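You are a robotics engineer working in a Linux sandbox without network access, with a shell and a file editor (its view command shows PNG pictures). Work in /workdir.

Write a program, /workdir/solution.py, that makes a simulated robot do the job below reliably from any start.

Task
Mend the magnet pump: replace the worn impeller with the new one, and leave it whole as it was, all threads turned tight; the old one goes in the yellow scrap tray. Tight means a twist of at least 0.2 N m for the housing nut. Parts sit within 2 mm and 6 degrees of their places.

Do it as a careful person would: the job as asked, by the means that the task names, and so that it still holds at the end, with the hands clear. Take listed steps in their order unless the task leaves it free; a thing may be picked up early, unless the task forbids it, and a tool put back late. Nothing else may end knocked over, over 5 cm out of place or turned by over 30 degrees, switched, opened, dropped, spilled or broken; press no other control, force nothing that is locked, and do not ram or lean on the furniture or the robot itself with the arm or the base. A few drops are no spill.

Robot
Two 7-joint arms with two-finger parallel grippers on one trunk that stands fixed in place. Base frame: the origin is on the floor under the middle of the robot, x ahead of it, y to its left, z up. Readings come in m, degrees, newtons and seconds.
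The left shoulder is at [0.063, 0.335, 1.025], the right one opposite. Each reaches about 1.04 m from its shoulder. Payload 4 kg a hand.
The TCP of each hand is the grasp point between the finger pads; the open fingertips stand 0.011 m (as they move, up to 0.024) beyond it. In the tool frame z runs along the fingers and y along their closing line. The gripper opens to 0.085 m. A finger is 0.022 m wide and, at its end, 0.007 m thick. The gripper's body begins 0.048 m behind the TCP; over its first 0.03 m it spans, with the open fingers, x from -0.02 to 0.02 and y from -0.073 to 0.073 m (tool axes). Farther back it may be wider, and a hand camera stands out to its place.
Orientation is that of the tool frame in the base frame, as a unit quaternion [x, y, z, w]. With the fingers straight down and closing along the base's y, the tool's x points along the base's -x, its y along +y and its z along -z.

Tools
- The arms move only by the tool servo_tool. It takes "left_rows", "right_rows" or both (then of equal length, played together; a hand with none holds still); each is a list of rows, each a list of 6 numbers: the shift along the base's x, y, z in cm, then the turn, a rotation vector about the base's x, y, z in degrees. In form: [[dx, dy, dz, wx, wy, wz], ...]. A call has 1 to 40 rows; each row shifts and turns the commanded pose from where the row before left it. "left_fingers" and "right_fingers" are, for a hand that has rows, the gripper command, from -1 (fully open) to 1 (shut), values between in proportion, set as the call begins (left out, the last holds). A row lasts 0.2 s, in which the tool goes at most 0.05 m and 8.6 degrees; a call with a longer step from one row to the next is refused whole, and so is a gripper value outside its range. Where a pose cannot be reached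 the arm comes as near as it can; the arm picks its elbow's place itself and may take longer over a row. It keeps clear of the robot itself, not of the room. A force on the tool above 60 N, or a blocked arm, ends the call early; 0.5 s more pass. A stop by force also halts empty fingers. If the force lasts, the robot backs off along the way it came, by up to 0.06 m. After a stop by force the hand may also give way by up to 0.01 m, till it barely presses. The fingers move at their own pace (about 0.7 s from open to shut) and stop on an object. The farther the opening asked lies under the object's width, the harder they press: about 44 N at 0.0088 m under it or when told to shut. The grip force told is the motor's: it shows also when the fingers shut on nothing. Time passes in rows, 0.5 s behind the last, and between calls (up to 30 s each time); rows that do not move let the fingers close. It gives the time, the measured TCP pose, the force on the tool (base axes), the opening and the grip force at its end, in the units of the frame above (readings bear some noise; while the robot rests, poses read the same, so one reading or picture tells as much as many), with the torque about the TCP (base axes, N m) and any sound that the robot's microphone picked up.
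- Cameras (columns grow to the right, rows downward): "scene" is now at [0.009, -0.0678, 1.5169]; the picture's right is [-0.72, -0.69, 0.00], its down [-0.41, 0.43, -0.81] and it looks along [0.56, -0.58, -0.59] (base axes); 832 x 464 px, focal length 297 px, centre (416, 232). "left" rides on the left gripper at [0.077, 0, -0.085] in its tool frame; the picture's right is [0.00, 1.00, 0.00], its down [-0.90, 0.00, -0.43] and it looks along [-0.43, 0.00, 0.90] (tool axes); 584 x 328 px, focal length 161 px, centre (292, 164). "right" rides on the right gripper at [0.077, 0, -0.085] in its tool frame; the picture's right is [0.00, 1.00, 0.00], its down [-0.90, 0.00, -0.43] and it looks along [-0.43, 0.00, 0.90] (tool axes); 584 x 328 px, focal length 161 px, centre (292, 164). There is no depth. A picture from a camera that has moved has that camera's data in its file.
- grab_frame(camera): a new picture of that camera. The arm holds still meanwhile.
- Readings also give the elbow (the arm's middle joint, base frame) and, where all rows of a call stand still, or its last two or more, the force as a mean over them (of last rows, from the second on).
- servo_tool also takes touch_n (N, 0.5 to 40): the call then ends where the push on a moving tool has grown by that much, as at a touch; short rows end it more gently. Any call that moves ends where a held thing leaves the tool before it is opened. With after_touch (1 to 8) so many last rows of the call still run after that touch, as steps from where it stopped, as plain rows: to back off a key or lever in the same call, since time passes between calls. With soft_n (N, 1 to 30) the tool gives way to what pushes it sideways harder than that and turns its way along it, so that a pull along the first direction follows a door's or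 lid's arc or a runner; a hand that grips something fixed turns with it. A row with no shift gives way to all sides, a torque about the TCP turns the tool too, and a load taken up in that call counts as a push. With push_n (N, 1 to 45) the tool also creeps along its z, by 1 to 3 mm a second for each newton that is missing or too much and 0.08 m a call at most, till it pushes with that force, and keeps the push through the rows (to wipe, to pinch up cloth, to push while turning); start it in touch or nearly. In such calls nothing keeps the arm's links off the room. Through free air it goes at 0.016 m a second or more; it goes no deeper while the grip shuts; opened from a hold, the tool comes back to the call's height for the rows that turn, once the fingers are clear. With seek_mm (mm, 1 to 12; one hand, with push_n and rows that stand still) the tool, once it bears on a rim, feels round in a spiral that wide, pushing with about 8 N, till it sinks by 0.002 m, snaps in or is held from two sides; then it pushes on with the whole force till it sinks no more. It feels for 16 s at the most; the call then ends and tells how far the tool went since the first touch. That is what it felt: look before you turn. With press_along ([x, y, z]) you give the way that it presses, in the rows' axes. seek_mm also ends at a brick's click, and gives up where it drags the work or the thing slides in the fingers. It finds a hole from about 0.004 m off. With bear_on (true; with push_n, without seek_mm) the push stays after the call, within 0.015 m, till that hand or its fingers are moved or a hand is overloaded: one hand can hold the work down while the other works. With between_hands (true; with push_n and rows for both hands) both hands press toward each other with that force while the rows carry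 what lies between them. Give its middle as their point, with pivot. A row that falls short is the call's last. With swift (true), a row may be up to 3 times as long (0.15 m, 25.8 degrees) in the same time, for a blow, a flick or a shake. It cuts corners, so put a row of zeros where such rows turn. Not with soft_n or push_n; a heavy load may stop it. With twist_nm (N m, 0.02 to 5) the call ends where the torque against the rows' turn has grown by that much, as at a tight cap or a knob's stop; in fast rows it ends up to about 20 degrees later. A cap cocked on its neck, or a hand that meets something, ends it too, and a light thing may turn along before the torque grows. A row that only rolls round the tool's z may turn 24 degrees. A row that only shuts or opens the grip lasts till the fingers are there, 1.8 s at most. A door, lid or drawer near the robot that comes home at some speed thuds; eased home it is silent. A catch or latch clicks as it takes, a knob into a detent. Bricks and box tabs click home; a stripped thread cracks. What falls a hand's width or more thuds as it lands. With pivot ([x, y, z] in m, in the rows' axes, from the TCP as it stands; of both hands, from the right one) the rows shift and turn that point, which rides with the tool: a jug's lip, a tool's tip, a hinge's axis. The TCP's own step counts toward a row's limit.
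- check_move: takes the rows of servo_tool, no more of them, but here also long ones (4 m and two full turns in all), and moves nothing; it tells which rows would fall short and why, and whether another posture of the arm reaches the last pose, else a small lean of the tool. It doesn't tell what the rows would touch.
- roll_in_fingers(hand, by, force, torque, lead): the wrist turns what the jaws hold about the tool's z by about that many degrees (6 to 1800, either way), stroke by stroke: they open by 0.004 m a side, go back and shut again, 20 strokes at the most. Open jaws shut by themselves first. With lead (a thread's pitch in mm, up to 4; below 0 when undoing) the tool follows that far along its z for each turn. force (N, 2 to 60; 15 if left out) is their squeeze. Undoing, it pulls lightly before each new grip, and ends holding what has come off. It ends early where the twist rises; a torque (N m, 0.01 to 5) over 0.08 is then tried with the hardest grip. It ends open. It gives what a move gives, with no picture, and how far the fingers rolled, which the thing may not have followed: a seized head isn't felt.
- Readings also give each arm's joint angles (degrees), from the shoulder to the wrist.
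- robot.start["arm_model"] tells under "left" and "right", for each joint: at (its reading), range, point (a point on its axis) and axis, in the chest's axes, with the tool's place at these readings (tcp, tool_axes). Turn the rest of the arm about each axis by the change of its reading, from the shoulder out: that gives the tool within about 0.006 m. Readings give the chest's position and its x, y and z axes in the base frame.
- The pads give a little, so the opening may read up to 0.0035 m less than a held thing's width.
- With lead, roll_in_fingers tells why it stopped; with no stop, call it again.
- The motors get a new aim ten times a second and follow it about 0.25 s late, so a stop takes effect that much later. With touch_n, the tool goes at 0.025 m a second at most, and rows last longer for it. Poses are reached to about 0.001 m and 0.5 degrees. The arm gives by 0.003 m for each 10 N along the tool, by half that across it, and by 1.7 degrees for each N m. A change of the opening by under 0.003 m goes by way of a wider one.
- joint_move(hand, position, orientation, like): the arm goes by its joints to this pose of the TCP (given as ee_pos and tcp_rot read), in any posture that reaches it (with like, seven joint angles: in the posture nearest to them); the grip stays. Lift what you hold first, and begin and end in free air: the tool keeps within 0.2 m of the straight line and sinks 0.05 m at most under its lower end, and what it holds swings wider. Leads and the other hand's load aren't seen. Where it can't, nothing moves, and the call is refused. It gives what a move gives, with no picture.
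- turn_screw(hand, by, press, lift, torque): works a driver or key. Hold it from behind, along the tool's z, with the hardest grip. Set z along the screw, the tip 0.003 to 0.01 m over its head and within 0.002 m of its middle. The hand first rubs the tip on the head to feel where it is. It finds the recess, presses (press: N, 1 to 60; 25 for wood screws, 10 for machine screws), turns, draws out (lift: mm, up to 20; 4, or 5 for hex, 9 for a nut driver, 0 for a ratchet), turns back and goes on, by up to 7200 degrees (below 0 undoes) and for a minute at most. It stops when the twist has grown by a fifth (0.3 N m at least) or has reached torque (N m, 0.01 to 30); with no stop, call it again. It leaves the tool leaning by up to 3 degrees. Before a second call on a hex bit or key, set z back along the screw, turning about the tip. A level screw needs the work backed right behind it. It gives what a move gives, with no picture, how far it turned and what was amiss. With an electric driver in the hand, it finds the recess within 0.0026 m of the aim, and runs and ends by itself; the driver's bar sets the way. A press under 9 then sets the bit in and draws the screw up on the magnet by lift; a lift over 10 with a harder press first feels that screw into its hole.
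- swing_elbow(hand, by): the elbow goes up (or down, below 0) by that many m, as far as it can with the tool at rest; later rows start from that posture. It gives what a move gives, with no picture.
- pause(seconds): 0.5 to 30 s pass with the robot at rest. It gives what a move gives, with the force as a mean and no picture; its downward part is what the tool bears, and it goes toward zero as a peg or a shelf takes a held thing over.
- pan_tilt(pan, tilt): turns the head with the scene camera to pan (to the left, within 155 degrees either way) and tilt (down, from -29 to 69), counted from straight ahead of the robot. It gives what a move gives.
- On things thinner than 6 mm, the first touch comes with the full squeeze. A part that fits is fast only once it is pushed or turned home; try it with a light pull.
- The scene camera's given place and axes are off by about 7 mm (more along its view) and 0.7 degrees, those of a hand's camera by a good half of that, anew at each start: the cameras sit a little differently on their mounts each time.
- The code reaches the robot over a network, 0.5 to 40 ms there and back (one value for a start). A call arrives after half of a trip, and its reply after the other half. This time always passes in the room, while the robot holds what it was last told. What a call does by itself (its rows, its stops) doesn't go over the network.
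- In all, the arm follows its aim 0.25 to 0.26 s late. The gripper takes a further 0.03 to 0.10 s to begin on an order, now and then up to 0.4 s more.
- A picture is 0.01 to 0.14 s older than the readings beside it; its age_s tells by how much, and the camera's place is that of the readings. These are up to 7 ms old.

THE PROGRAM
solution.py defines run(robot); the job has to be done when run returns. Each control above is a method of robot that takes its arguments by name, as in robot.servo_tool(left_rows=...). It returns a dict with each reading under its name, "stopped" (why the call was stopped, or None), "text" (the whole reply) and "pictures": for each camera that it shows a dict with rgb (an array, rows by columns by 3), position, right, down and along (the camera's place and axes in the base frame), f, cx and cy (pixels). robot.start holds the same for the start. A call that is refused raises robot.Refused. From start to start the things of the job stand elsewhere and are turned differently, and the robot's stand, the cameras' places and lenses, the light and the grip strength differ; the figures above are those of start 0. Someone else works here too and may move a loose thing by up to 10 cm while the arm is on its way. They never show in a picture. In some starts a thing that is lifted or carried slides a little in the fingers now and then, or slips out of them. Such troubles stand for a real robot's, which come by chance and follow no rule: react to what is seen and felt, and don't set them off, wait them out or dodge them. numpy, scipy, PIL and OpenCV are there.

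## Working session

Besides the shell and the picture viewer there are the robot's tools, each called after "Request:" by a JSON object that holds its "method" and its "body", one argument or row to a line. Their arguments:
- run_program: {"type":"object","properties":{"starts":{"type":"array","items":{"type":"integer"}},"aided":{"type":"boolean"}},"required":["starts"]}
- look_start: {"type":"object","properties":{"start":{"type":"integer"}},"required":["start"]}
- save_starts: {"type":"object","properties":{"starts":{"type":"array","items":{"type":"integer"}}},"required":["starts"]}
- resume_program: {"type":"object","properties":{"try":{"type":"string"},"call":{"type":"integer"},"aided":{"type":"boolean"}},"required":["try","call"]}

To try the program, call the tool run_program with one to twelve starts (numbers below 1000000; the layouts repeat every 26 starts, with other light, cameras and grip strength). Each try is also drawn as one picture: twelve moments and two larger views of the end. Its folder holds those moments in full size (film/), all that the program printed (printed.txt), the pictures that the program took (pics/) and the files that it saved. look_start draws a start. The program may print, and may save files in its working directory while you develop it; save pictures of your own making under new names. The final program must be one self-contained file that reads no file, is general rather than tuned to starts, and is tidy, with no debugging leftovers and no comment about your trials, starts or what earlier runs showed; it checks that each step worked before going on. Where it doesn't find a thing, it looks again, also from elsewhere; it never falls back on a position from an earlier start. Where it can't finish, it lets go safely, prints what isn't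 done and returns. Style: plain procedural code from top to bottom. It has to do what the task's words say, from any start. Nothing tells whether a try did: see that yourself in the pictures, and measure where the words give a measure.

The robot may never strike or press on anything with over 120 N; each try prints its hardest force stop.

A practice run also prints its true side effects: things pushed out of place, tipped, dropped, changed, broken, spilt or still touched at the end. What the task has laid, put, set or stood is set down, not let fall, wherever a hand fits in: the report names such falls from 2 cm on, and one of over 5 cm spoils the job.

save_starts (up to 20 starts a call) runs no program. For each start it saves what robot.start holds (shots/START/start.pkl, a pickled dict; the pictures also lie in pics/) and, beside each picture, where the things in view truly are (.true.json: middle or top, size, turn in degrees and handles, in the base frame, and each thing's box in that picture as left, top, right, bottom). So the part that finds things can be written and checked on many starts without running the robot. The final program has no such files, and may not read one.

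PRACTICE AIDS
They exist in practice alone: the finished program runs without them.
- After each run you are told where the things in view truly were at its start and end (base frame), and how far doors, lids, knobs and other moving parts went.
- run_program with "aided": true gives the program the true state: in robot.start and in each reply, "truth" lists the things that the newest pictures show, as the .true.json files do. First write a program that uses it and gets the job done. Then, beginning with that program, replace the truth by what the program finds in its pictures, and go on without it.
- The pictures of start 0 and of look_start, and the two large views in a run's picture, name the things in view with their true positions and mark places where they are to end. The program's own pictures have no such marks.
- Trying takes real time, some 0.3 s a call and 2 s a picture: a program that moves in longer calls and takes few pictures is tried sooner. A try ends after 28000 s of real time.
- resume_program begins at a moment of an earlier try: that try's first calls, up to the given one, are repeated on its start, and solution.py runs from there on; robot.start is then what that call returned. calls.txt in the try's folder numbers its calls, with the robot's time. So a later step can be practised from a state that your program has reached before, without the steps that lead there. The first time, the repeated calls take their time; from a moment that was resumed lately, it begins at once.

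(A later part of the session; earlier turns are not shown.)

Request:
{"method": "run_program", "body": {
  "starts": [0,1,2,4,6,7,9,11,13,20,23,52],
  "aided": true
}}

```text
start 0: the program ran to its end; ended at 53 s after 37 calls; force stops 0; side effects: none; picture: runs/013_start0/film.png
truly, at the start (base frame, m): new impeller middle [0.86, -0.292, 0.747], turned 144.0 degrees; pump housing middle [0.702, -0.21, 0.813], turned -90.0 degrees; housing nut middle [0.76, -0.21, 0.805], turned -90.0 degrees; housing nut middle [0.693, -0.163, 0.805], turned -90.0 degrees; housing nut middle [0.693, -0.257, 0.805], turned -90.0 degrees; yellow scrap tray top [0.592, -0.385, 0.729], turned 32.0 degrees; crown ring middle [0.575, 0.15, 0.734], turned -90.0 degrees; tailing jaw middle [0.67, 0.155, 0.739], turned -90.0 degrees; line feeder middle [0.59, 0.257, 0.759], turned -90.0 degrees; scrap tray middle [0.592, -0.385, 0.74], turned 32.0 degrees; drive shaft middle [0.59, 0.33, 0.799], turned -90.0 degrees; winch drum middle [0.805, 0.145, 0.765], turned -90.0 degrees
truly, at the end (base frame, m): new impeller middle [0.86, -0.292, 0.747], turned 144.0 degrees; pump housing middle [0.702, -0.21, 0.813], turned -90.0 degrees; housing nut middle [0.76, -0.21, 0.805], turned -90.0 degrees; housing nut middle [0.693, -0.163, 0.805], turned -90.0 degrees; housing nut middle [0.693, -0.257, 0.805], turned -90.0 degrees; yellow scrap tray top [0.592, -0.385, 0.729], turned 32.0 degrees; scrap tray middle [0.592, -0.385, 0.74], turned 32.0 degrees; leaflet middle [1.067, -0.178, 0.858], turned -85.0 degrees; drive shaft middle [0.59, 0.33, 0.799], turned -90.0 degrees; line feeder middle [0.59, 0.257, 0.759], turned -90.0 degrees; winch parts block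 middle [0.59, 0.34, 0.748], turned -90.0 degrees
urn about the tool's z of: [150.0, -220.0]
chest position: [-0.0001, 0.0, 1.0249]
chest axes: [[1.0, 0.0, 0.0], [0.0, 1.0, 0.0], [0.0, 0.0, 1.0]]
head pan, tilt: [-15.0, 45.0]
short [ 0.68 -0.27  0.98] (array([ 0.6784, -0.2727,  0.9802]), np.float64(179.88436778997777), array([15.06049145, -0.01519727])) None  -0.13]
right_ft_torque: [0.0, 0.06, 0.0]
right_gripper_width: 0.0853
right_gripper_force: 0.1
right_joint angles: [1.6, 35.3, -8.0, 71.8, 7.7, 58.6, -10.8]
right_elbow: [0.3045, -0.3271, 1.3705]
right joints allow a turn about the tool's z of: [200.0, -210.0]
chest position: [-0.0001, 0.0, 1.0249]
chest axes: [[1.0, -0.0001, 0.0], [0.0001, 1.0, 0.0], [0.0, 0.0, 1.0]]
head pan, tilt: [-15.0, 45.0]
short [ 0.68 -0.55  0.98] (array([ 0.6813, -0.5468,  0.9792]), np.float64(179.88436778997777), array([15.06049145, -0.01519727])) None .14]
right_ft_torque: [-0.03, 0.0, 0.01]
right_gripper_width: 0.0853
right_gripper_force: 0.1
right_joint angles: [-26.6, 41.5, -9.9, 60.7, 1.7, 64.2, 19.2]
right_elbow: [0.3067, -0.4602, 1.3431]
right joints allow a turn about the tool's z of: [220.0, -180.0]
chest position: [-0.0001, 0.0, 1.0249]
chest axes: [[1.0, -0.0001, 0.0], [0.0001, 1.0, 0.0], [0.0, 0.0, 1.0]]
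head pan, tilt: [-15.0, 45.0]
short [ 0.69299052 -0.23471189  0.875     ] (array([ 0.6925, -0.2375,  0.8768]), np.float64(235.282284632264), array([ 0.00481143, -0.2561515 ])) None 0.34, 0.19]
right_ft_torque: [-0.01, 0.0, 0.01]
right_gripper_width: 0.0853
right_gripper_force: 0.1
right_joint angles: [1.4, 54.9, -18.0, 52.5, 15.4, 74.6, 39.1]
right_elbow: [0.4043, -0.3265, 1.2684]
right joints allow a turn about the tool's z of: [240.0, -150.0]
chest position: [-0.0001, 0.0, 1.0249]
chest axes: [[1.0, 0.0, 0.0], [0.0, 1.0, 0.0], [0.0, 0.0, 1.0]]
head pan, tilt: [-15.0, 45.0]
short [ 0.72700948 -0.18528811  0.875     ] (array([ 0.7289, -0.1838,  0.8768]), np.float64(55.437003256366694), array([ 0.00515945, -0.25625265])) None 2, 0.01]
right_ft_torque: [-0.02, 0.04, 0.01]
right_gripper_width: 0.0853
right_gripper_force: 0.0
right_joint angles: [18.4, 62.7, 23.8, 34.7, -20.8, 85.1, -129.8]
right_elbow: [0.4201, -0.2191, 1.2153]
right joints allow a turn about the tool's z of: [50.0, -320.0]
chest position: [-0.0001, 0.0, 1.0249]
chest axes: [[1.0, 0.0, 0.0], [0.0, 1.0, 0.0], [0.0, 0.0, 1.0]]
head pan, tilt: [-15.0, 45.0]
{('new impeller', (0.86, -0.292, 0.747)): 144.0, ('yellow scrap tray', (0.592, -0.385, 0.729)): 32.0, ('leaflet', (1.067, -0.178, 0.858)): -85.0}

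start 1: the program ran to its end; ended at 53 s after 37 calls; force stops 0; side effects: none; picture: runs/013_start1/film.png
truly, at the start (base frame, m): new impeller middle [0.63, -0.401, 0.747], turned -27.0 degrees; pump housing middle [0.702, -0.16, 0.813], turned -90.0 degrees; housing nut middle [0.76, -0.16, 0.805], turned -90.0 degrees; housing nut middle [0.693, -0.113, 0.805], turned -90.0 degrees; housing nut middle [0.693, -0.207, 0.805], turned -90.0 degrees; yellow scrap tray top [0.75, -0.35, 0.729], turned -90.0 degrees; crown ring middle [0.575, 0.2, 0.734], turned -90.0 degrees; line feeder middle [0.59, 0.307, 0.759], turned -90.0 degrees; scrap tray middle [0.75, -0.35, 0.74], turned -90.0 degrees; tailing jaw middle [0.67, 0.205, 0.739], turned -90.0 degrees; drive shaft middle [0.59, 0.38, 0.799], turned -90.0 degrees
truly, at the end (base frame, m): new impeller middle [0.63, -0.401, 0.747], turned -27.0 degrees; pump housing middle [0.702, -0.16, 0.813], turned -90.0 degrees; housing nut middle [0.76, -0.16, 0.805], turned -90.0 degrees; housing nut middle [0.693, -0.113, 0.805], turned -90.0 degrees; housing nut middle [0.693, -0.207, 0.805], turned -90.0 degrees; yellow scrap tray top [0.75, -0.35, 0.729], turned -90.0 degrees; scrap tray middle [0.75, -0.35, 0.74], turned -90.0 degrees; drive shaft middle [0.59, 0.38, 0.799], turned -90.0 degrees; line feeder middle [0.59, 0.307, 0.759], turned -90.0 degrees; gear pin middle [0.59, 0.43, 0.742], turned -90.0 degrees; winch parts block middle [0.59, 0.39, 0.748], turned -90.0 degrees; leaflet middle [0.997, -0.273, 0.858], turned -75.0 degrees
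13.3 [-25.7, 30.4, -0.2, 77.9, 0.4, 71.9, 15.2]
{('new impeller', (0.63, -0.401, 0.747)): -27.0, ('yellow scrap tray', (0.75, -0.35, 0.729)): -90.0, ('leaflet', (0.997, -0.273, 0.858)): -75.0}

start 2: the program ran to its end; ended at 51 s after 37 calls; force stops 0; side effects: none; picture: runs/013_start2/film.png
truly, at the start (base frame, m): new impeller middle [0.712, 0.01, 0.747], turned -157.0 degrees; pump housing middle [0.702, -0.16, 0.813], turned -90.0 degrees; housing nut middle [0.76, -0.16, 0.805], turned -90.0 degrees; housing nut middle [0.693, -0.113, 0.805], turned -90.0 degrees; housing nut middle [0.693, -0.207, 0.805], turned -90.0 degrees; yellow scrap tray top [0.651, -0.366, 0.729], turned 66.0 degrees; crown ring middle [0.575, 0.2, 0.734], turned -90.0 degrees; line feeder middle [0.59, 0.307, 0.759], turned -90.0 degrees; drive shaft middle [0.59, 0.38, 0.799], turned -90.0 degrees; tailing jaw middle [0.67, 0.205, 0.739], turned -90.0 degrees; scrap tray middle [0.651, -0.366, 0.74], turned 66.0 degrees; winch parts block middle [0.59, 0.39, 0.748], turned -90.0 degrees
truly, at the end (base frame, m): new impeller middle [0.712, 0.01, 0.747], turned -157.0 degrees; pump housing middle [0.702, -0.16, 0.813], turned -90.0 degrees; housing nut middle [0.76, -0.16, 0.805], turned -90.0 degrees; housing nut middle [0.693, -0.113, 0.805], turned -90.0 degrees; housing nut middle [0.693, -0.207, 0.805], turned -90.0 degrees; yellow scrap tray top [0.651, -0.366, 0.729], turned 66.0 degrees; tailing jaw middle [0.67, 0.205, 0.739], turned -90.0 degrees; winch drum middle [0.805, 0.195, 0.765], turned -90.0 degrees; crown ring middle [0.575, 0.2, 0.734], turned -90.0 degrees; leaflet middle [1.005, -0.122, 0.858], turned -85.0 degrees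; line feeder middle [0.59, 0.307, 0.759], turned -90.0 degrees; drive shaft middle [0.59, 0.38, 0.799], turned -90.0 degrees; scrap tray middle [0.651, -0.366, 0.74], turned 66.0 degrees; gear pin middle [0.59, 0.43, 0.742], turned -90.0 degrees; winch parts block middle [0.59, 0.39, 0.748], turned -90.0 degrees
11.3 [-25.5, 30.2, 0.5, 78.3, -0.4, 71.5, 16.2]
short [0.68 0.   0.98] (array([ 0.6783, -0.0011,  0.9823]), np.float64(180.0), array([14.94680047,  0.34492616])) None 29, -0.09]
right_ft_torque: [-0.02, 0.0, 0.01]
right_gripper_width: 0.0854
right_gripper_force: 0.1
right_joint angles: [29.6, 48.9, -4.5, 44.9, 11.5, 73.6, -34.2]
right_elbow: [0.3405, -0.176, 1.3003]
right joints allow a turn about the tool's z of: [150.0, -220.0]
chest position: [-0.0, -0.0001, 1.0248]
chest axes: [[1.0, 0.0, 0.0], [0.0, 1.0, 0.0], [0.0, 0.0, 1.0]]
head pan, tilt: [-14.9, 45.0]
short [ 0.69484462 -0.18589043  0.94      ] (array([ 0.6937, -0.1845,  0.9369]), np.float64(239.48976259388445), array([0., 0.])) None 3]
right_ft_torque: [0.03, 0.03, -0.03]
right_gripper_width: 0.0854
right_gripper_force: 0.0
right_joint angles: [7.0, 54.5, -18.6, 41.8, 15.1, 85.3, 40.2]
right_elbow: [0.4012, -0.2941, 1.2706]
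right joints allow a turn about the tool's z of: [230.0, -140.0]
chest position: [-0.0, -0.0001, 1.0248]
chest axes: [[1.0, 0.0001, 0.0], [-0.0001, 1.0, 0.0], [0.0, 0.0, 1.0]]
head pan, tilt: [-14.9, 45.0]
short [ 0.73589043 -0.17515538  0.875     ] (array([ 0.7374, -0.1744,  0.8781]), np.float64(329.73104995588943), array([-0.33195867,  0.08978364])) None 3, -0.04]
right_ft_torque: [0.01, -0.02, 0.02]
right_gripper_width: 0.0854
right_gripper_force: 0.0
right_joint angles: [7.3, 67.6, -29.8, 26.0, 27.2, 89.7, 130.0]
right_elbow: [0.4468, -0.2843, 1.1876]
right joints allow a turn about the tool's z of: [310.0, -50.0]
chest position: [-0.0, -0.0001, 1.0248]
chest axes: [[1.0, 0.0, 0.0], [0.0, 1.0, 0.0], [0.0, 0.0, 1.0]]
head pan, tilt: [-14.9, 45.0]
short [0.662 0.01  0.93 ] (array([0.6593, 0.0094, 0.9312]), np.float64(177.47939230699285), array([0.92130771, 0.20890916])) None .01]
right_ft_torque: [0.02, 0.02, 0.0]
right_gripper_width: 0.0854
right_gripper_force: 0.1
right_joint angles: [29.4, 61.4, -0.6, 25.9, 0.7, 91.7, -32.1]
right_elbow: [0.3876, -0.1556, 1.2223]
right joints allow a turn about the tool's z of: [150.0, -210.0]
chest position: [-0.0, -0.0001, 1.0248]
chest axes: [[1.0, 0.0001, 0.0], [-0.0001, 1.0, 0.0], [0.0, 0.0, 1.0]]
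head pan, tilt: [-14.9, 45.0]
{('new impeller', (0.712, 0.01, 0.747)): -157.0, ('yellow scrap tray', (0.651, -0.366, 0.729)): 66.0, ('leaflet', (1.005, -0.122, 0.858)): -85.0}

start 4: the program ran to its end; ended at 52 s after 37 calls; force stops 0; side effects: none; picture: runs/013_start4/film.png
truly, at the start (base frame, m): new impeller middle [0.661, -0.02, 0.747], turned -14.0 degrees; pump housing middle [0.702, -0.16, 0.813], turned -90.0 degrees; housing nut middle [0.76, -0.16, 0.805], turned -90.0 degrees; housing nut middle [0.693, -0.113, 0.805], turned -90.0 degrees; housing nut middle [0.693, -0.207, 0.805], turned -90.0 degrees; yellow scrap tray top [0.68, -0.305, 0.729], turned -7.0 degrees; crown ring middle [0.575, 0.2, 0.734], turned -90.0 degrees; line feeder middle [0.59, 0.307, 0.759], turned -90.0 degrees; tailing jaw middle [0.67, 0.205, 0.739], turned -90.0 degrees; drive shaft middle [0.59, 0.38, 0.799], turned -90.0 degrees; winch parts block middle [0.59, 0.39, 0.748], turned -90.0 degrees; scrap tray middle [0.68, -0.305, 0.74], turned -7.0 degrees
truly, at the end (base frame, m): new impeller middle [0.661, -0.02, 0.747], turned -14.0 degrees; pump housing middle [0.702, -0.16, 0.813], turned -90.0 degrees; housing nut middle [0.76, -0.16, 0.805], turned -90.0 degrees; housing nut middle [0.693, -0.113, 0.805], turned -90.0 degrees; housing nut middle [0.693, -0.207, 0.805], turned -90.0 degrees; yellow scrap tray top [0.68, -0.305, 0.729], turned -7.0 degrees; scrap tray middle [0.68, -0.305, 0.74], turned -7.0 degrees; leaflet middle [0.929, -0.148, 0.858], turned -99.0 degrees; tailing jaw middle [0.67, 0.205, 0.739], turned -90.0 degrees; crown ring middle [0.575, 0.2, 0.734], turned -90.0 degrees; winch drum middle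 [0.805, 0.195, 0.765], turned -90.0 degrees; drive shaft middle [0.59, 0.38, 0.799], turned -90.0 degrees; line feeder middle [0.59, 0.307, 0.759], turned -90.0 degrees; gear pin middle [0.59, 0.43, 0.742], turned -90.0 degrees; winch parts block middle [0.59, 0.39, 0.748], turned -90.0 degrees
11.8 [-27.1, 30.4, -2.0, 78.0, 0.8, 71.7, 15.3]
short [0.52 0.   0.98] (array([ 0.5223, -0.0021,  0.9781]), np.float64(180.0), array([0.11459148, 0.11459148])) None  0.6, 0.07]
right_ft_torque: [-0.01, -0.02, -0.01]
right_gripper_width: 0.0853
right_gripper_force: 0.1
right_joint angles: [30.5, 38.5, -9.4, 64.4, 5.9, 77.4, -39.1]
right_elbow: [0.2864, -0.2044, 1.3519]
right joints allow a turn about the tool's z of: [160.0, -240.0]
chest position: [0.0, -0.0, 1.0248]
chest axes: [[1.0, 0.0, 0.0], [0.0, 1.0, 0.0], [0.0, 0.0, 1.0]]
head pan, tilt: [-15.1, 45.1]
{('new impeller', (0.661, -0.02, 0.747)): -14.0, ('yellow scrap tray', (0.68, -0.305, 0.729)): -7.0, ('leaflet', (0.929, -0.148, 0.858)): -99.0}

start 6: the program ran to its end; ended at 54 s after 37 calls; force stops 0; side effects: none; picture: runs/013_start6/film.png
truly, at the start (base frame, m): new impeller middle [0.597, -0.377, 0.747], turned -143.0 degrees; pump housing middle [0.702, -0.16, 0.813], turned -90.0 degrees; housing nut middle [0.76, -0.16, 0.805], turned -90.0 degrees; housing nut middle [0.693, -0.113, 0.805], turned -90.0 degrees; housing nut middle [0.693, -0.207, 0.805], turned -90.0 degrees; yellow scrap tray top [0.747, -0.302, 0.729], turned -6.0 degrees; crown ring middle [0.575, 0.2, 0.734], turned -90.0 degrees; scrap tray middle [0.747, -0.302, 0.74], turned -6.0 degrees
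truly, at the end (base frame, m): new impeller middle [0.597, -0.377, 0.747], turned -143.0 degrees; pump housing middle [0.702, -0.16, 0.813], turned -90.0 degrees; housing nut middle [0.76, -0.16, 0.805], turned -90.0 degrees; housing nut middle [0.693, -0.113, 0.805], turned -90.0 degrees; housing nut middle [0.693, -0.207, 0.805], turned -90.0 degrees; yellow scrap tray top [0.747, -0.302, 0.729], turned -6.0 degrees; scrap tray middle [0.747, -0.302, 0.74], turned -6.0 degrees; drive shaft middle [0.59, 0.38, 0.799], turned -90.0 degrees; line feeder middle [0.59, 0.307, 0.759], turned -90.0 degrees; winch parts block middle [0.59, 0.39, 0.748], turned -90.0 degrees
12.1 [-26.2, 30.3, -0.7, 77.9, 0.2, 72.0, 15.5]
short [ 0.73589043 -0.17515538  0.875     ] (array([ 0.734 , -0.179 ,  0.8749]), np.float64(329.3993511081972), array([-0.03022432, -0.11047907])) None 41, -0.09]
right_ft_torque: [0.0, 0.0, -0.02]
right_gripper_width: 0.0853
right_gripper_force: 0.1
right_joint angles: [5.9, 66.5, -31.6, 29.9, 28.7, 87.5, 128.4]
right_elbow: [0.4424, -0.2955, 1.1957]
right joints allow a turn about the tool's z of: [320.0, -50.0]
chest position: [0.0001, 0.0001, 1.0249]
chest axes: [[1.0, 0.0, 0.0], [0.0, 1.0, 0.0], [0.0, 0.0, 1.0]]
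head pan, tilt: [-15.1, 45.0]
{('new impeller', (0.597, -0.377, 0.747)): -143.0, ('yellow scrap tray', (0.747, -0.302, 0.729)): -6.0, ('leaflet', (1.053, -0.192, 0.858)): -86.0}

start 7: the program ran to its end; ended at 53 s after 37 calls; force stops 0; side effects: none; picture: runs/013_start7/film.png
truly, at the start (base frame, m): new impeller middle [0.57, -0.35, 0.747], turned -17.0 degrees; pump housing middle [0.702, -0.26, 0.813], turned -90.0 degrees; housing nut middle [0.76, -0.26, 0.805], turned -90.0 degrees; housing nut middle [0.693, -0.213, 0.805], turned -90.0 degrees; housing nut middle [0.693, -0.307, 0.805], turned -90.0 degrees; yellow scrap tray top [0.702, -0.468, 0.729], turned -21.0 degrees; crown ring middle [0.575, 0.1, 0.734], turned -90.0 degrees; line feeder middle [0.59, 0.207, 0.759], turned -90.0 degrees; tailing jaw middle [0.67, 0.105, 0.739], turned -90.0 degrees; scrap tray middle [0.702, -0.468, 0.74], turned -21.0 degrees; drive shaft middle [0.59, 0.28, 0.799], turned -90.0 degrees; winch drum middle [0.805, 0.095, 0.765], turned -90.0 degrees; winch parts block middle [0.59, 0.29, 0.748], turned -90.0 degrees
truly, at the end (base frame, m): new impeller middle [0.57, -0.35, 0.747], turned -17.0 degrees; pump housing middle [0.702, -0.26, 0.813], turned -90.0 degrees; housing nut middle [0.76, -0.26, 0.805], turned -90.0 degrees; housing nut middle [0.693, -0.213, 0.805], turned -90.0 degrees; housing nut middle [0.693, -0.307, 0.805], turned -90.0 degrees; yellow scrap tray top [0.702, -0.468, 0.729], turned -21.0 degrees; scrap tray middle [0.702, -0.468, 0.74], turned -21.0 degrees; drive shaft middle [0.59, 0.28, 0.799], turned -90.0 degrees; winch parts block middle [0.59, 0.29, 0.748], turned -90.0 degrees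; line feeder middle [0.59, 0.207, 0.759], turned -90.0 degrees
turn about the tool's z of: [150.0, -220.0]
chest position: [0.0001, 0.0001, 1.0248]
chest axes: [[1.0, 0.0, 0.0], [0.0, 1.0, 0.0], [0.0, 0.0, 1.0]]
head pan, tilt: [-14.9, 44.9]
short [ 0.68 -0.27  0.98] (array([ 0.6786, -0.2723,  0.9769]), np.float64(180.346895688136), array([14.94599315,  0.27519636])) None 1]
right_ft_torque: [-0.01, -0.01, 0.0]
right_gripper_width: 0.0851
right_gripper_force: 0.0
right_joint angles: [1.4, 35.4, -7.9, 72.1, 7.3, 58.0, -10.1]
right_elbow: [0.3003, -0.3298, 1.3705]
right joints allow a turn about the tool's z of: [200.0, -210.0]
chest position: [0.0001, 0.0001, 1.0248]
chest axes: [[1.0, -0.0001, 0.0], [0.0001, 1.0, 0.0], [0.0, 0.0, 1.0]]
head pan, tilt: [-14.9, 44.9]
short [ 0.69118011 -0.28336262  0.94      ] (array([ 0.6949, -0.2855,  0.9419]), np.float64(230.92669012374319), array([ 0.25614715, -0.00492591])) None ]
right_ft_torque: [0.03, -0.05, 0.0]
right_gripper_width: 0.0851
right_gripper_force: 0.1
right_joint angles: [-2.5, 51.5, -18.0, 47.1, 14.2, 82.7, 40.3]
right_elbow: [0.3895, -0.3495, 1.2887]
right joints allow a turn about the tool's z of: [240.0, -150.0]
chest position: [0.0001, 0.0001, 1.0248]
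chest axes: [[1.0, 0.0001, 0.0], [-0.0001, 1.0, 0.0], [0.0, 0.0, 1.0]]
head pan, tilt: [-14.9, 44.9]
short [ 0.68663738 -0.24118011  0.875     ] (array([ 0.6838, -0.24  ,  0.8746]), np.float64(140.84654886951205), array([-0.14639349, -0.06958563])) None .02, 0.38]
right_ft_torque: [0.0, 0.01, 0.01]
right_gripper_width: 0.0851
right_gripper_force: 0.0
right_joint angles: [11.5, 52.2, 8.2, 56.2, -6.8, 72.2, -43.4]
right_elbow: [0.3868, -0.2675, 1.2807]
right joints allow a turn about the tool's z of: [150.0, -240.0]
chest position: [0.0001, 0.0001, 1.0248]
chest axes: [[1.0, 0.0, 0.0], [0.0, 1.0, 0.0], [0.0, 0.0, 1.0]]
head pan, tilt: [-14.9, 44.9]
short [ 0.52 -0.35  0.93] (array([ 0.5175, -0.3474,  0.9311]), np.float64(147.95178068485018), array([0.25194817, 0.04688207])) None  -0.38]
right_ft_torque: [-0.03, -0.02, -0.01]
right_gripper_width: 0.0851
right_gripper_force: 0.0
right_joint angles: [1.1, 26.3, 5.2, 94.7, -2.9, 59.0, -27.1]
right_elbow: [0.2452, -0.3314, 1.4019]
right joints allow a turn about the tool's z of: [200.0, -260.0]
chest position: [0.0001, 0.0001, 1.0248]
chest axes: [[1.0, 0.0, 0.0], [0.0, 1.0, 0.0], [0.0, 0.0, 1.0]]
head pan, tilt: [-14.9, 44.9]
{('new impeller', (0.57, -0.35, 0.747)): -17.0, ('yellow scrap tray', (0.702, -0.468, 0.729)): -21.0, ('leaflet', (0.995, -0.35, 0.858)): -88.0}

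start 9: the program ran to its end; ended at 54 s after 37 calls; force stops 0; side effects: none; picture: runs/013_start9/film.png
truly, at the start (base frame, m): new impeller middle [0.767, -0.29, 0.747], turned 21.0 degrees; pump housing middle [0.702, -0.16, 0.813], turned -90.0 degrees; housing nut middle [0.76, -0.16, 0.805], turned -90.0 degrees; housing nut middle [0.693, -0.113, 0.805], turned -90.0 degrees; housing nut middle [0.693, -0.207, 0.805], turned -90.0 degrees; yellow scrap tray top [0.616, -0.307, 0.729], turned 124.0 degrees; scrap tray middle [0.616, -0.307, 0.74], turned 124.0 degrees; crown ring middle [0.575, 0.2, 0.734], turned -90.0 degrees; line feeder middle [0.59, 0.307, 0.759], turned -90.0 degrees; tailing jaw middle [0.67, 0.205, 0.739], turned -90.0 degrees; drive shaft middle [0.59, 0.38, 0.799], turned -90.0 degrees
truly, at the end (base frame, m): new impeller middle [0.767, -0.29, 0.747], turned 21.0 degrees; pump housing middle [0.702, -0.16, 0.813], turned -90.0 degrees; housing nut middle [0.76, -0.16, 0.805], turned -90.0 degrees; housing nut middle [0.693, -0.113, 0.805], turned -90.0 degrees; housing nut middle [0.693, -0.207, 0.805], turned -90.0 degrees; yellow scrap tray top [0.616, -0.307, 0.729], turned 124.0 degrees; scrap tray middle [0.616, -0.307, 0.74], turned 124.0 degrees; leaflet middle [0.98, -0.281, 0.858], turned -80.0 degrees; drive shaft middle [0.59, 0.38, 0.799], turned -90.0 degrees; line feeder middle [0.59, 0.307, 0.759], turned -90.0 degrees; gear pin middle [0.59, 0.43, 0.742], turned -90.0 degrees; winch parts block middle [0.59, 0.39, 0.748], turned -90.0 degrees
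13.3 [-25.2, 30.2, 0.5, 78.2, -0.1, 71.6, 15.6]
short [ 0.68 -0.27  0.98] (array([ 0.6786, -0.2717,  0.9822]), np.float64(180.0), array([15.17413307,  0.11495555])) None ]
right_ft_torque: [0.01, -0.01, 0.02]
right_gripper_width: 0.0854
right_gripper_force: 0.1
right_joint angles: [2.0, 35.0, -7.2, 71.7, 7.0, 58.5, -10.2]
right_elbow: [0.3022, -0.3309, 1.3688]
right joints allow a turn about the tool's z of: [200.0, -210.0]
chest position: [0.0001, -0.0001, 1.0248]
chest axes: [[1.0, -0.0001, 0.0], [0.0001, 1.0, 0.0], [0.0, 0.0, 1.0]]
head pan, tilt: [-15.0, 45.0]
{('new impeller', (0.767, -0.29, 0.747)): 21.0, ('yellow scrap tray', (0.616, -0.307, 0.729)): 124.0, ('leaflet', (0.98, -0.281, 0.858)): -80.0}

start 11: the program ran to its end; ended at 53 s after 37 calls; force stops 0; side effects: none; picture: runs/013_start11/film.png
truly, at the start (base frame, m): new impeller middle [0.778, -0.139, 0.747], turned 16.0 degrees; pump housing middle [0.702, -0.26, 0.813], turned -90.0 degrees; housing nut middle [0.76, -0.26, 0.805], turned -90.0 degrees; housing nut middle [0.693, -0.213, 0.805], turned -90.0 degrees; housing nut middle [0.693, -0.307, 0.805], turned -90.0 degrees; yellow scrap tray top [0.738, -0.437, 0.729], turned -86.0 degrees; crown ring middle [0.575, 0.1, 0.734], turned -90.0 degrees; line feeder middle [0.59, 0.207, 0.759], turned -90.0 degrees; tailing jaw middle [0.67, 0.105, 0.739], turned -90.0 degrees; drive shaft middle [0.59, 0.28, 0.799], turned -90.0 degrees; winch drum middle [0.805, 0.095, 0.765], turned -90.0 degrees
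truly, at the end (base frame, m): new impeller middle [0.778, -0.139, 0.747], turned 16.0 degrees; pump housing middle [0.702, -0.26, 0.813], turned -90.0 degrees; housing nut middle [0.76, -0.26, 0.805], turned -90.0 degrees; housing nut middle [0.693, -0.213, 0.805], turned -90.0 degrees; housing nut middle [0.693, -0.307, 0.805], turned -90.0 degrees; yellow scrap tray top [0.738, -0.437, 0.729], turned -86.0 degrees; leaflet middle [1.004, -0.296, 0.858], turned -78.0 degrees; scrap tray middle [0.738, -0.437, 0.74], turned -86.0 degrees; winch drum middle [0.805, 0.095, 0.765], turned -90.0 degrees; tailing jaw middle [0.67, 0.105, 0.739], turned -90.0 degrees; crown ring middle [0.575, 0.1, 0.734], turned -90.0 degrees; drive shaft middle [0.59, 0.28, 0.799], turned -90.0 degrees; line feeder middle [0.59, 0.207, 0.759], turned -90.0 degrees; winch parts block middle [0.59, 0.29, 0.748], turned -90.0 degrees
13.6 [-25.4, 30.1, 0.6, 78.4, -0.4, 71.5, 16.2]
{('new impeller', (0.778, -0.139, 0.747)): 16.0, ('yellow scrap tray', (0.738, -0.437, 0.729)): -86.0, ('leaflet', (1.004, -0.296, 0.858)): -78.0}

start 13: the program ran to its end; ended at 52 s after 37 calls; force stops 0; side effects: none; picture: runs/013_start13/film.png
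truly, at the start (base frame, m): new impeller middle [0.595, -0.137, 0.747], turned -108.0 degrees; pump housing middle [0.702, -0.16, 0.813], turned -90.0 degrees; housing nut middle [0.76, -0.16, 0.805], turned -90.0 degrees; housing nut middle [0.693, -0.113, 0.805], turned -90.0 degrees; housing nut middle [0.693, -0.207, 0.805], turned -90.0 degrees; yellow scrap tray top [0.75, -0.35, 0.729], turned -90.0 degrees; crown ring middle [0.575, 0.2, 0.734], turned -90.0 degrees; tailing jaw middle [0.67, 0.205, 0.739], turned -90.0 degrees; line feeder middle [0.59, 0.307, 0.759], turned -90.0 degrees; drive shaft middle [0.59, 0.38, 0.799], turned -90.0 degrees
truly, at the end (base frame, m): new impeller middle [0.595, -0.137, 0.747], turned -108.0 degrees; pump housing middle [0.702, -0.16, 0.813], turned -90.0 degrees; housing nut middle [0.76, -0.16, 0.805], turned -90.0 degrees; housing nut middle [0.693, -0.113, 0.805], turned -90.0 degrees; housing nut middle [0.693, -0.207, 0.805], turned -90.0 degrees; yellow scrap tray top [0.75, -0.35, 0.729], turned -90.0 degrees; scrap tray middle [0.75, -0.35, 0.74], turned -90.0 degrees; drive shaft middle [0.59, 0.38, 0.799], turned -90.0 degrees; leaflet middle [0.939, -0.18, 0.858], turned -94.0 degrees; crown ring middle [0.575, 0.2, 0.734], turned -90.0 degrees; line feeder middle [0.59, 0.307, 0.759], turned -90.0 degrees; tailing jaw middle [0.67, 0.205, 0.739], turned -90.0 degrees; gear pin middle [0.59, 0.43, 0.742], turned -90.0 degrees; winch parts block middle [0.59, 0.39, 0.748], turned -90.0 degrees
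11.5 [-26.9, 30.4, -2.1, 77.8, 1.1, 72.0, 15.0]
short [ 0.68 -0.55  0.98] (array([ 0.6827, -0.5465,  0.9821]), np.float64(179.88448435462658), array([14.81846395,  0.09993306])) None .54, 0.25]
right_ft_torque: [0.01, 0.03, 0.01]
right_gripper_width: 0.0852
right_gripper_force: 0.0
right_joint angles: [-27.1, 41.9, -11.4, 59.6, 2.9, 65.2, 18.5]
right_elbow: [0.3101, -0.4623, 1.3392]
right joints allow a turn about the tool's z of: [220.0, -180.0]
chest position: [0.0, -0.0001, 1.0246]
chest axes: [[1.0, 0.0, 0.0], [0.0, 1.0, 0.0], [0.0, 0.0, 1.0]]
head pan, tilt: [-14.9, 45.1]
short [ 0.69484462 -0.18589043  0.94      ] (array([ 0.6902, -0.1854,  0.9401]), np.float64(239.33343041389287), array([-0.04284924, -0.15627372])) None 38]
right_ft_torque: [0.0, -0.02, -0.01]
right_gripper_width: 0.0852
right_gripper_force: 0.0
right_joint angles: [6.7, 54.0, -19.3, 42.5, 15.6, 85.3, 39.8]
right_elbow: [0.3967, -0.2967, 1.2751]
right joints allow a turn about the tool's z of: [230.0, -150.0]
chest position: [0.0, -0.0001, 1.0246]
chest axes: [[1.0, 0.0001, 0.0], [-0.0001, 1.0, 0.0], [0.0, 0.0, 1.0]]
head pan, tilt: [-14.9, 45.1]
short [ 0.73589043 -0.17515538  0.875     ] (array([ 0.739 , -0.1765,  0.8747]), np.float64(329.8715321127661), array([-0.30206317,  0.19992505])) None .17, -0.08]
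right_ft_torque: [-0.02, 0.02, 0.0]
right_gripper_width: 0.0852
right_gripper_force: 0.0
right_joint angles: [6.9, 68.0, -30.6, 26.0, 27.9, 89.5, 130.2]
right_elbow: [0.4464, -0.2864, 1.1824]
right joints allow a turn about the tool's z of: [310.0, -50.0]
chest position: [0.0, -0.0001, 1.0246]
chest axes: [[1.0, 0.0, 0.0], [0.0, 1.0, 0.0], [0.0, 0.0, 1.0]]
head pan, tilt: [-14.9, 45.1]
{('new impeller', (0.595, -0.137, 0.747)): -108.0, ('yellow scrap tray', (0.75, -0.35, 0.729)): -90.0, ('leaflet', (0.939, -0.18, 0.858)): -94.0}

start 20: the program ran to its end; ended at 54 s after 37 calls; force stops 0; side effects: none; picture: runs/013_start20/film.png
truly, at the start (base frame, m): new impeller middle [0.776, -0.13, 0.747], turned 40.0 degrees; pump housing middle [0.702, -0.26, 0.813], turned -90.0 degrees; housing nut middle [0.76, -0.26, 0.805], turned -90.0 degrees; housing nut middle [0.693, -0.213, 0.805], turned -90.0 degrees; housing nut middle [0.693, -0.307, 0.805], turned -90.0 degrees; yellow scrap tray top [0.75, -0.45, 0.729], turned -90.0 degrees; crown ring middle [0.575, 0.1, 0.734], turned -90.0 degrees; line feeder middle [0.59, 0.207, 0.759], turned -90.0 degrees; drive shaft middle [0.59, 0.28, 0.799], turned -90.0 degrees
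truly, at the end (base frame, m): new impeller middle [0.776, -0.13, 0.747], turned 40.0 degrees; pump housing middle [0.702, -0.26, 0.813], turned -90.0 degrees; housing nut middle [0.76, -0.26, 0.805], turned -90.0 degrees; housing nut middle [0.693, -0.213, 0.805], turned -90.0 degrees; housing nut middle [0.693, -0.307, 0.805], turned -90.0 degrees; yellow scrap tray top [0.75, -0.45, 0.729], turned -90.0 degrees; leaflet middle [0.954, -0.204, 0.858], turned -91.0 degrees; winch drum middle [0.805, 0.095, 0.765], turned -90.0 degrees; tailing jaw middle [0.67, 0.105, 0.739], turned -90.0 degrees; scrap tray middle [0.75, -0.45, 0.74], turned -90.0 degrees; crown ring middle [0.575, 0.1, 0.734], turned -90.0 degrees; drive shaft middle [0.59, 0.28, 0.799], turned -90.0 degrees; line feeder middle [0.59, 0.207, 0.759], turned -90.0 degrees; winch parts block middle [0.59, 0.29, 0.748], turned -90.0 degrees
14.4 [-26.1, 30.3, -0.5, 78.0, 0.3, 71.8, 15.4]
short [ 0.68 -0.27  0.98] (array([ 0.6793, -0.2731,  0.9796]), np.float64(180.11563221002223), array([14.94683032,  0.01508257])) None , -0.58, -0.1]
right_ft_torque: [0.01, 0.01, 0.03]
right_gripper_width: 0.0854
right_gripper_force: 0.1
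right_joint angles: [1.4, 35.4, -8.1, 71.7, 7.8, 58.5, -10.6]
right_elbow: [0.3038, -0.3312, 1.3703]
right joints allow a turn about the tool's z of: [200.0, -210.0]
chest position: [-0.0, -0.0, 1.0248]
chest axes: [[1.0, 0.0, 0.0], [0.0, 1.0, 0.0], [0.0, 0.0, 1.0]]
head pan, tilt: [-15.0, 44.9]
short [ 0.69118011 -0.28336262  0.94      ] (array([ 0.6932, -0.2867,  0.9416]), np.float64(231.07946563660607), array([0.31028086, 0.14826059])) None -0.22]
right_ft_torque: [0.0, 0.02, 0.01]
right_gripper_width: 0.0854
right_gripper_force: 0.0
right_joint angles: [-2.5, 51.1, -17.1, 47.7, 13.2, 82.3, 40.9]
right_elbow: [0.3893, -0.3507, 1.2901]
right joints allow a turn about the tool's z of: [240.0, -150.0]
chest position: [-0.0, -0.0, 1.0248]
chest axes: [[1.0, 0.0001, 0.0], [-0.0001, 1.0, 0.0], [0.0, 0.0, 1.0]]
head pan, tilt: [-15.0, 44.9]
short [ 0.73336262 -0.27881989  0.875     ] (array([ 0.7315, -0.2755,  0.8741]), np.float64(321.10086247111417), array([ 0.10804489, -0.03815371])) None , 0.14, -0.3]
right_ft_torque: [0.0, -0.02, 0.0]
right_gripper_width: 0.0854
right_gripper_force: 0.0
right_joint angles: [-4.5, 62.9, -32.5, 39.2, 28.9, 82.8, 125.5]
right_elbow: [0.4286, -0.3637, 1.2185]
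right joints allow a turn about the tool's z of: [320.0, -50.0]
chest position: [-0.0, -0.0, 1.0248]
chest axes: [[1.0, 0.0, 0.0], [0.0, 1.0, 0.0], [0.0, 0.0, 1.0]]
head pan, tilt: [-15.0, 44.9]
{('new impeller', (0.776, -0.13, 0.747)): 40.0, ('yellow scrap tray', (0.75, -0.45, 0.729)): -90.0, ('leaflet', (0.954, -0.204, 0.858)): -91.0}

start 23: the program ran to its end; ended at 54 s after 37 calls; force stops 0; side effects: none; picture: runs/013_start23/film.png
truly, at the start (base frame, m): new impeller middle [0.826, -0.206, 0.747], turned 136.0 degrees; pump housing middle [0.702, -0.21, 0.813], turned -90.0 degrees; housing nut middle [0.76, -0.21, 0.805], turned -90.0 degrees; housing nut middle [0.693, -0.163, 0.805], turned -90.0 degrees; housing nut middle [0.693, -0.257, 0.805], turned -90.0 degrees; yellow scrap tray top [0.592, -0.446, 0.729], turned 83.0 degrees; crown ring middle [0.575, 0.15, 0.734], turned -90.0 degrees; line feeder middle [0.59, 0.257, 0.759], turned -90.0 degrees; scrap tray middle [0.592, -0.446, 0.74], turned 83.0 degrees; drive shaft middle [0.59, 0.33, 0.799], turned -90.0 degrees; tailing jaw middle [0.67, 0.155, 0.739], turned -90.0 degrees
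truly, at the end (base frame, m): new impeller middle [0.826, -0.206, 0.747], turned 136.0 degrees; pump housing middle [0.702, -0.21, 0.813], turned -90.0 degrees; housing nut middle [0.76, -0.21, 0.805], turned -90.0 degrees; housing nut middle [0.693, -0.163, 0.805], turned -90.0 degrees; housing nut middle [0.693, -0.257, 0.805], turned -90.0 degrees; yellow scrap tray top [0.592, -0.446, 0.729], turned 83.0 degrees; leaflet middle [1.011, -0.302, 0.858], turned -90.0 degrees; scrap tray middle [0.592, -0.446, 0.74], turned 83.0 degrees; drive shaft middle [0.59, 0.33, 0.799], turned -90.0 degrees; winch drum middle [0.805, 0.145, 0.765], turned -90.0 degrees; gear pin middle [0.59, 0.38, 0.742], turned -90.0 degrees; line feeder middle [0.59, 0.257, 0.759], turned -90.0 degrees; winch parts block middle [0.59, 0.34, 0.748], turned -90.0 degrees; tailing jaw middle [0.67, 0.155, 0.739], turned -90.0 degrees
13.4 [-25.3, 30.3, 0.5, 78.1, -0.2, 71.7, 15.8]
short [ 0.68 -0.27  0.98] (array([ 0.6812, -0.2704,  0.9772]), np.float64(180.0), array([15.06046138, -0.34489606])) None .61, -0.09]
right_ft_torque: [-0.03, 0.0, -0.02]
right_gripper_width: 0.0852
right_gripper_force: 0.2
right_joint angles: [2.4, 35.7, -7.3, 71.4, 7.8, 58.4, -10.9]
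right_elbow: [0.3026, -0.3233, 1.3665]
right joints allow a turn about the tool's z of: [200.0, -210.0]
chest position: [0.0001, -0.0, 1.0249]
chest axes: [[1.0, 0.0, 0.0], [0.0, 1.0, 0.0], [0.0, 0.0, 1.0]]
head pan, tilt: [-15.0, 45.0]
short [ 0.68 -0.55  0.98] (array([ 0.678 , -0.5499,  0.9823]), np.float64(180.11563221002223), array([15.17400171,  0.13026736])) None 0.18]
right_ft_torque: [-0.01, 0.02, -0.03]
right_gripper_width: 0.0852
right_gripper_force: 0.0
right_joint angles: [-27.8, 41.1, -11.3, 61.1, 2.4, 64.1, 19.4]
right_elbow: [0.3, -0.4613, 1.343]
right joints allow a turn about the tool's z of: [220.0, -180.0]
chest position: [0.0001, -0.0, 1.0249]
chest axes: [[1.0, -0.0001, 0.0], [0.0001, 1.0, 0.0], [0.0, 0.0, 1.0]]
head pan, tilt: [-15.0, 45.0]
short [ 0.69299052 -0.23471189  0.94      ] (array([ 0.6948, -0.2338,  0.9435]), np.float64(235.43700325636667), array([ 0.05331438, -0.1014693 ])) None .11]
right_ft_torque: [0.02, -0.03, 0.0]
right_gripper_width: 0.0852
right_gripper_force: 0.0
right_joint angles: [2.4, 52.8, -18.4, 44.1, 14.7, 84.7, 40.2]
right_elbow: [0.3924, -0.3217, 1.2822]
right joints allow a turn about the tool's z of: [230.0, -150.0]
chest position: [0.0001, -0.0, 1.0249]
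chest axes: [[1.0, 0.0001, 0.0], [-0.0001, 1.0, 0.0], [0.0, 0.0, 1.0]]
head pan, tilt: [-15.0, 45.0]
short [ 0.73471189 -0.22700948  0.875     ] (array([ 0.7335, -0.2278,  0.8707]), np.float64(325.7019122210121), array([-0.17698817, -0.18511635])) None 27, -0.21]
right_ft_torque: [0.01, -0.02, 0.02]
right_gripper_width: 0.0852
right_gripper_force: 0.2
right_joint angles: [0.7, 64.6, -31.4, 35.4, 28.4, 84.5, 127.3]
right_elbow: [0.4378, -0.3323, 1.2076]
right joints allow a turn about the tool's z of: [320.0, -50.0]
chest position: [0.0001, -0.0, 1.0249]
chest axes: [[1.0, 0.0, 0.0], [0.0, 1.0, 0.0], [0.0, 0.0, 1.0]]
head pan, tilt: [-15.0, 45.0]
{('new impeller', (0.826, -0.206, 0.747)): 136.0, ('yellow scrap tray', (0.592, -0.446, 0.729)): 83.0, ('leaflet', (1.011, -0.302, 0.858)): -90.0}

start 52: the program ran to its end; ended at 53 s after 37 calls; force stops 0; side effects: none; picture: runs/013_start52/film.png
truly, at the start (base frame, m): new impeller middle [0.86, -0.292, 0.747], turned 144.0 degrees; pump housing middle [0.702, -0.21, 0.813], turned -90.0 degrees; housing nut middle [0.76, -0.21, 0.805], turned -90.0 degrees; housing nut middle [0.693, -0.163, 0.805], turned -90.0 degrees; housing nut middle [0.693, -0.257, 0.805], turned -90.0 degrees; yellow scrap tray top [0.592, -0.385, 0.729], turned 32.0 degrees; crown ring middle [0.575, 0.15, 0.734], turned -90.0 degrees; line feeder middle [0.59, 0.257, 0.759], turned -90.0 degrees; drive shaft middle [0.59, 0.33, 0.799], turned -90.0 degrees; tailing jaw middle [0.67, 0.155, 0.739], turned -90.0 degrees; scrap tray middle [0.592, -0.385, 0.74], turned 32.0 degrees; winch parts block middle [0.59, 0.34, 0.748], turned -90.0 degrees
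truly, at the end (base frame, m): new impeller middle [0.86, -0.292, 0.747], turned 144.0 degrees; pump housing middle [0.702, -0.21, 0.813], turned -90.0 degrees; housing nut middle [0.76, -0.21, 0.805], turned -90.0 degrees; housing nut middle [0.693, -0.163, 0.805], turned -90.0 degrees; housing nut middle [0.693, -0.257, 0.805], turned -90.0 degrees; yellow scrap tray top [0.592, -0.385, 0.729], turned 32.0 degrees; scrap tray middle [0.592, -0.385, 0.74], turned 32.0 degrees; leaflet middle [1.067, -0.178, 0.858], turned -85.0 degrees; drive shaft middle [0.59, 0.33, 0.799], turned -90.0 degrees; gear pin middle [0.59, 0.38, 0.742], turned -90.0 degrees; line feeder middle [0.59, 0.257, 0.759], turned -90.0 degrees; winch parts block middle [0.59, 0.34, 0.748], turned -90.0 degrees
13.2 [-25.7, 30.1, -0.1, 78.5, 0.3, 71.3, 15.4]
short [ 0.68 -0.55  0.98] (array([ 0.6801, -0.5502,  0.9839]), np.float64(179.65345400296485), array([14.81857574,  0.0700568 ])) None  -0.11]
right_ft_torque: [-0.02, -0.03, 0.0]
right_gripper_width: 0.085
right_gripper_force: 0.0
right_joint angles: [-26.9, 41.5, -9.9, 59.8, 1.5, 65.3, 19.4]
right_elbow: [0.3042, -0.4605, 1.3421]
right joints allow a turn about the tool's z of: [220.0, -180.0]
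chest position: [0.0, -0.0, 1.0247]
chest axes: [[1.0, -0.0001, 0.0], [0.0001, 1.0, 0.0], [0.0, 0.0, 1.0]]
head pan, tilt: [-14.9, 45.0]
{('new impeller', (0.86, -0.292, 0.747)): 144.0, ('yellow scrap tray', (0.592, -0.385, 0.729)): 32.0, ('leaflet', (1.067, -0.178, 0.858)): -85.0}
```

```bash
cd /workdir; ls runs/*/shots.pkl; df -h . | tail -1
```

```text
runs/013_start0/shots.pkl
runs/013_start1/shots.pkl
runs/013_start11/shots.pkl
runs/013_start13/shots.pkl
runs/013_start2/shots.pkl
runs/013_start20/shots.pkl
runs/013_start23/shots.pkl
runs/013_start4/shots.pkl
runs/013_start52/shots.pkl
runs/013_start6/shots.pkl
runs/013_start7/shots.pkl
runs/013_start9/shots.pkl
/dev/vda        252G  1.8G   80G   3% /
```

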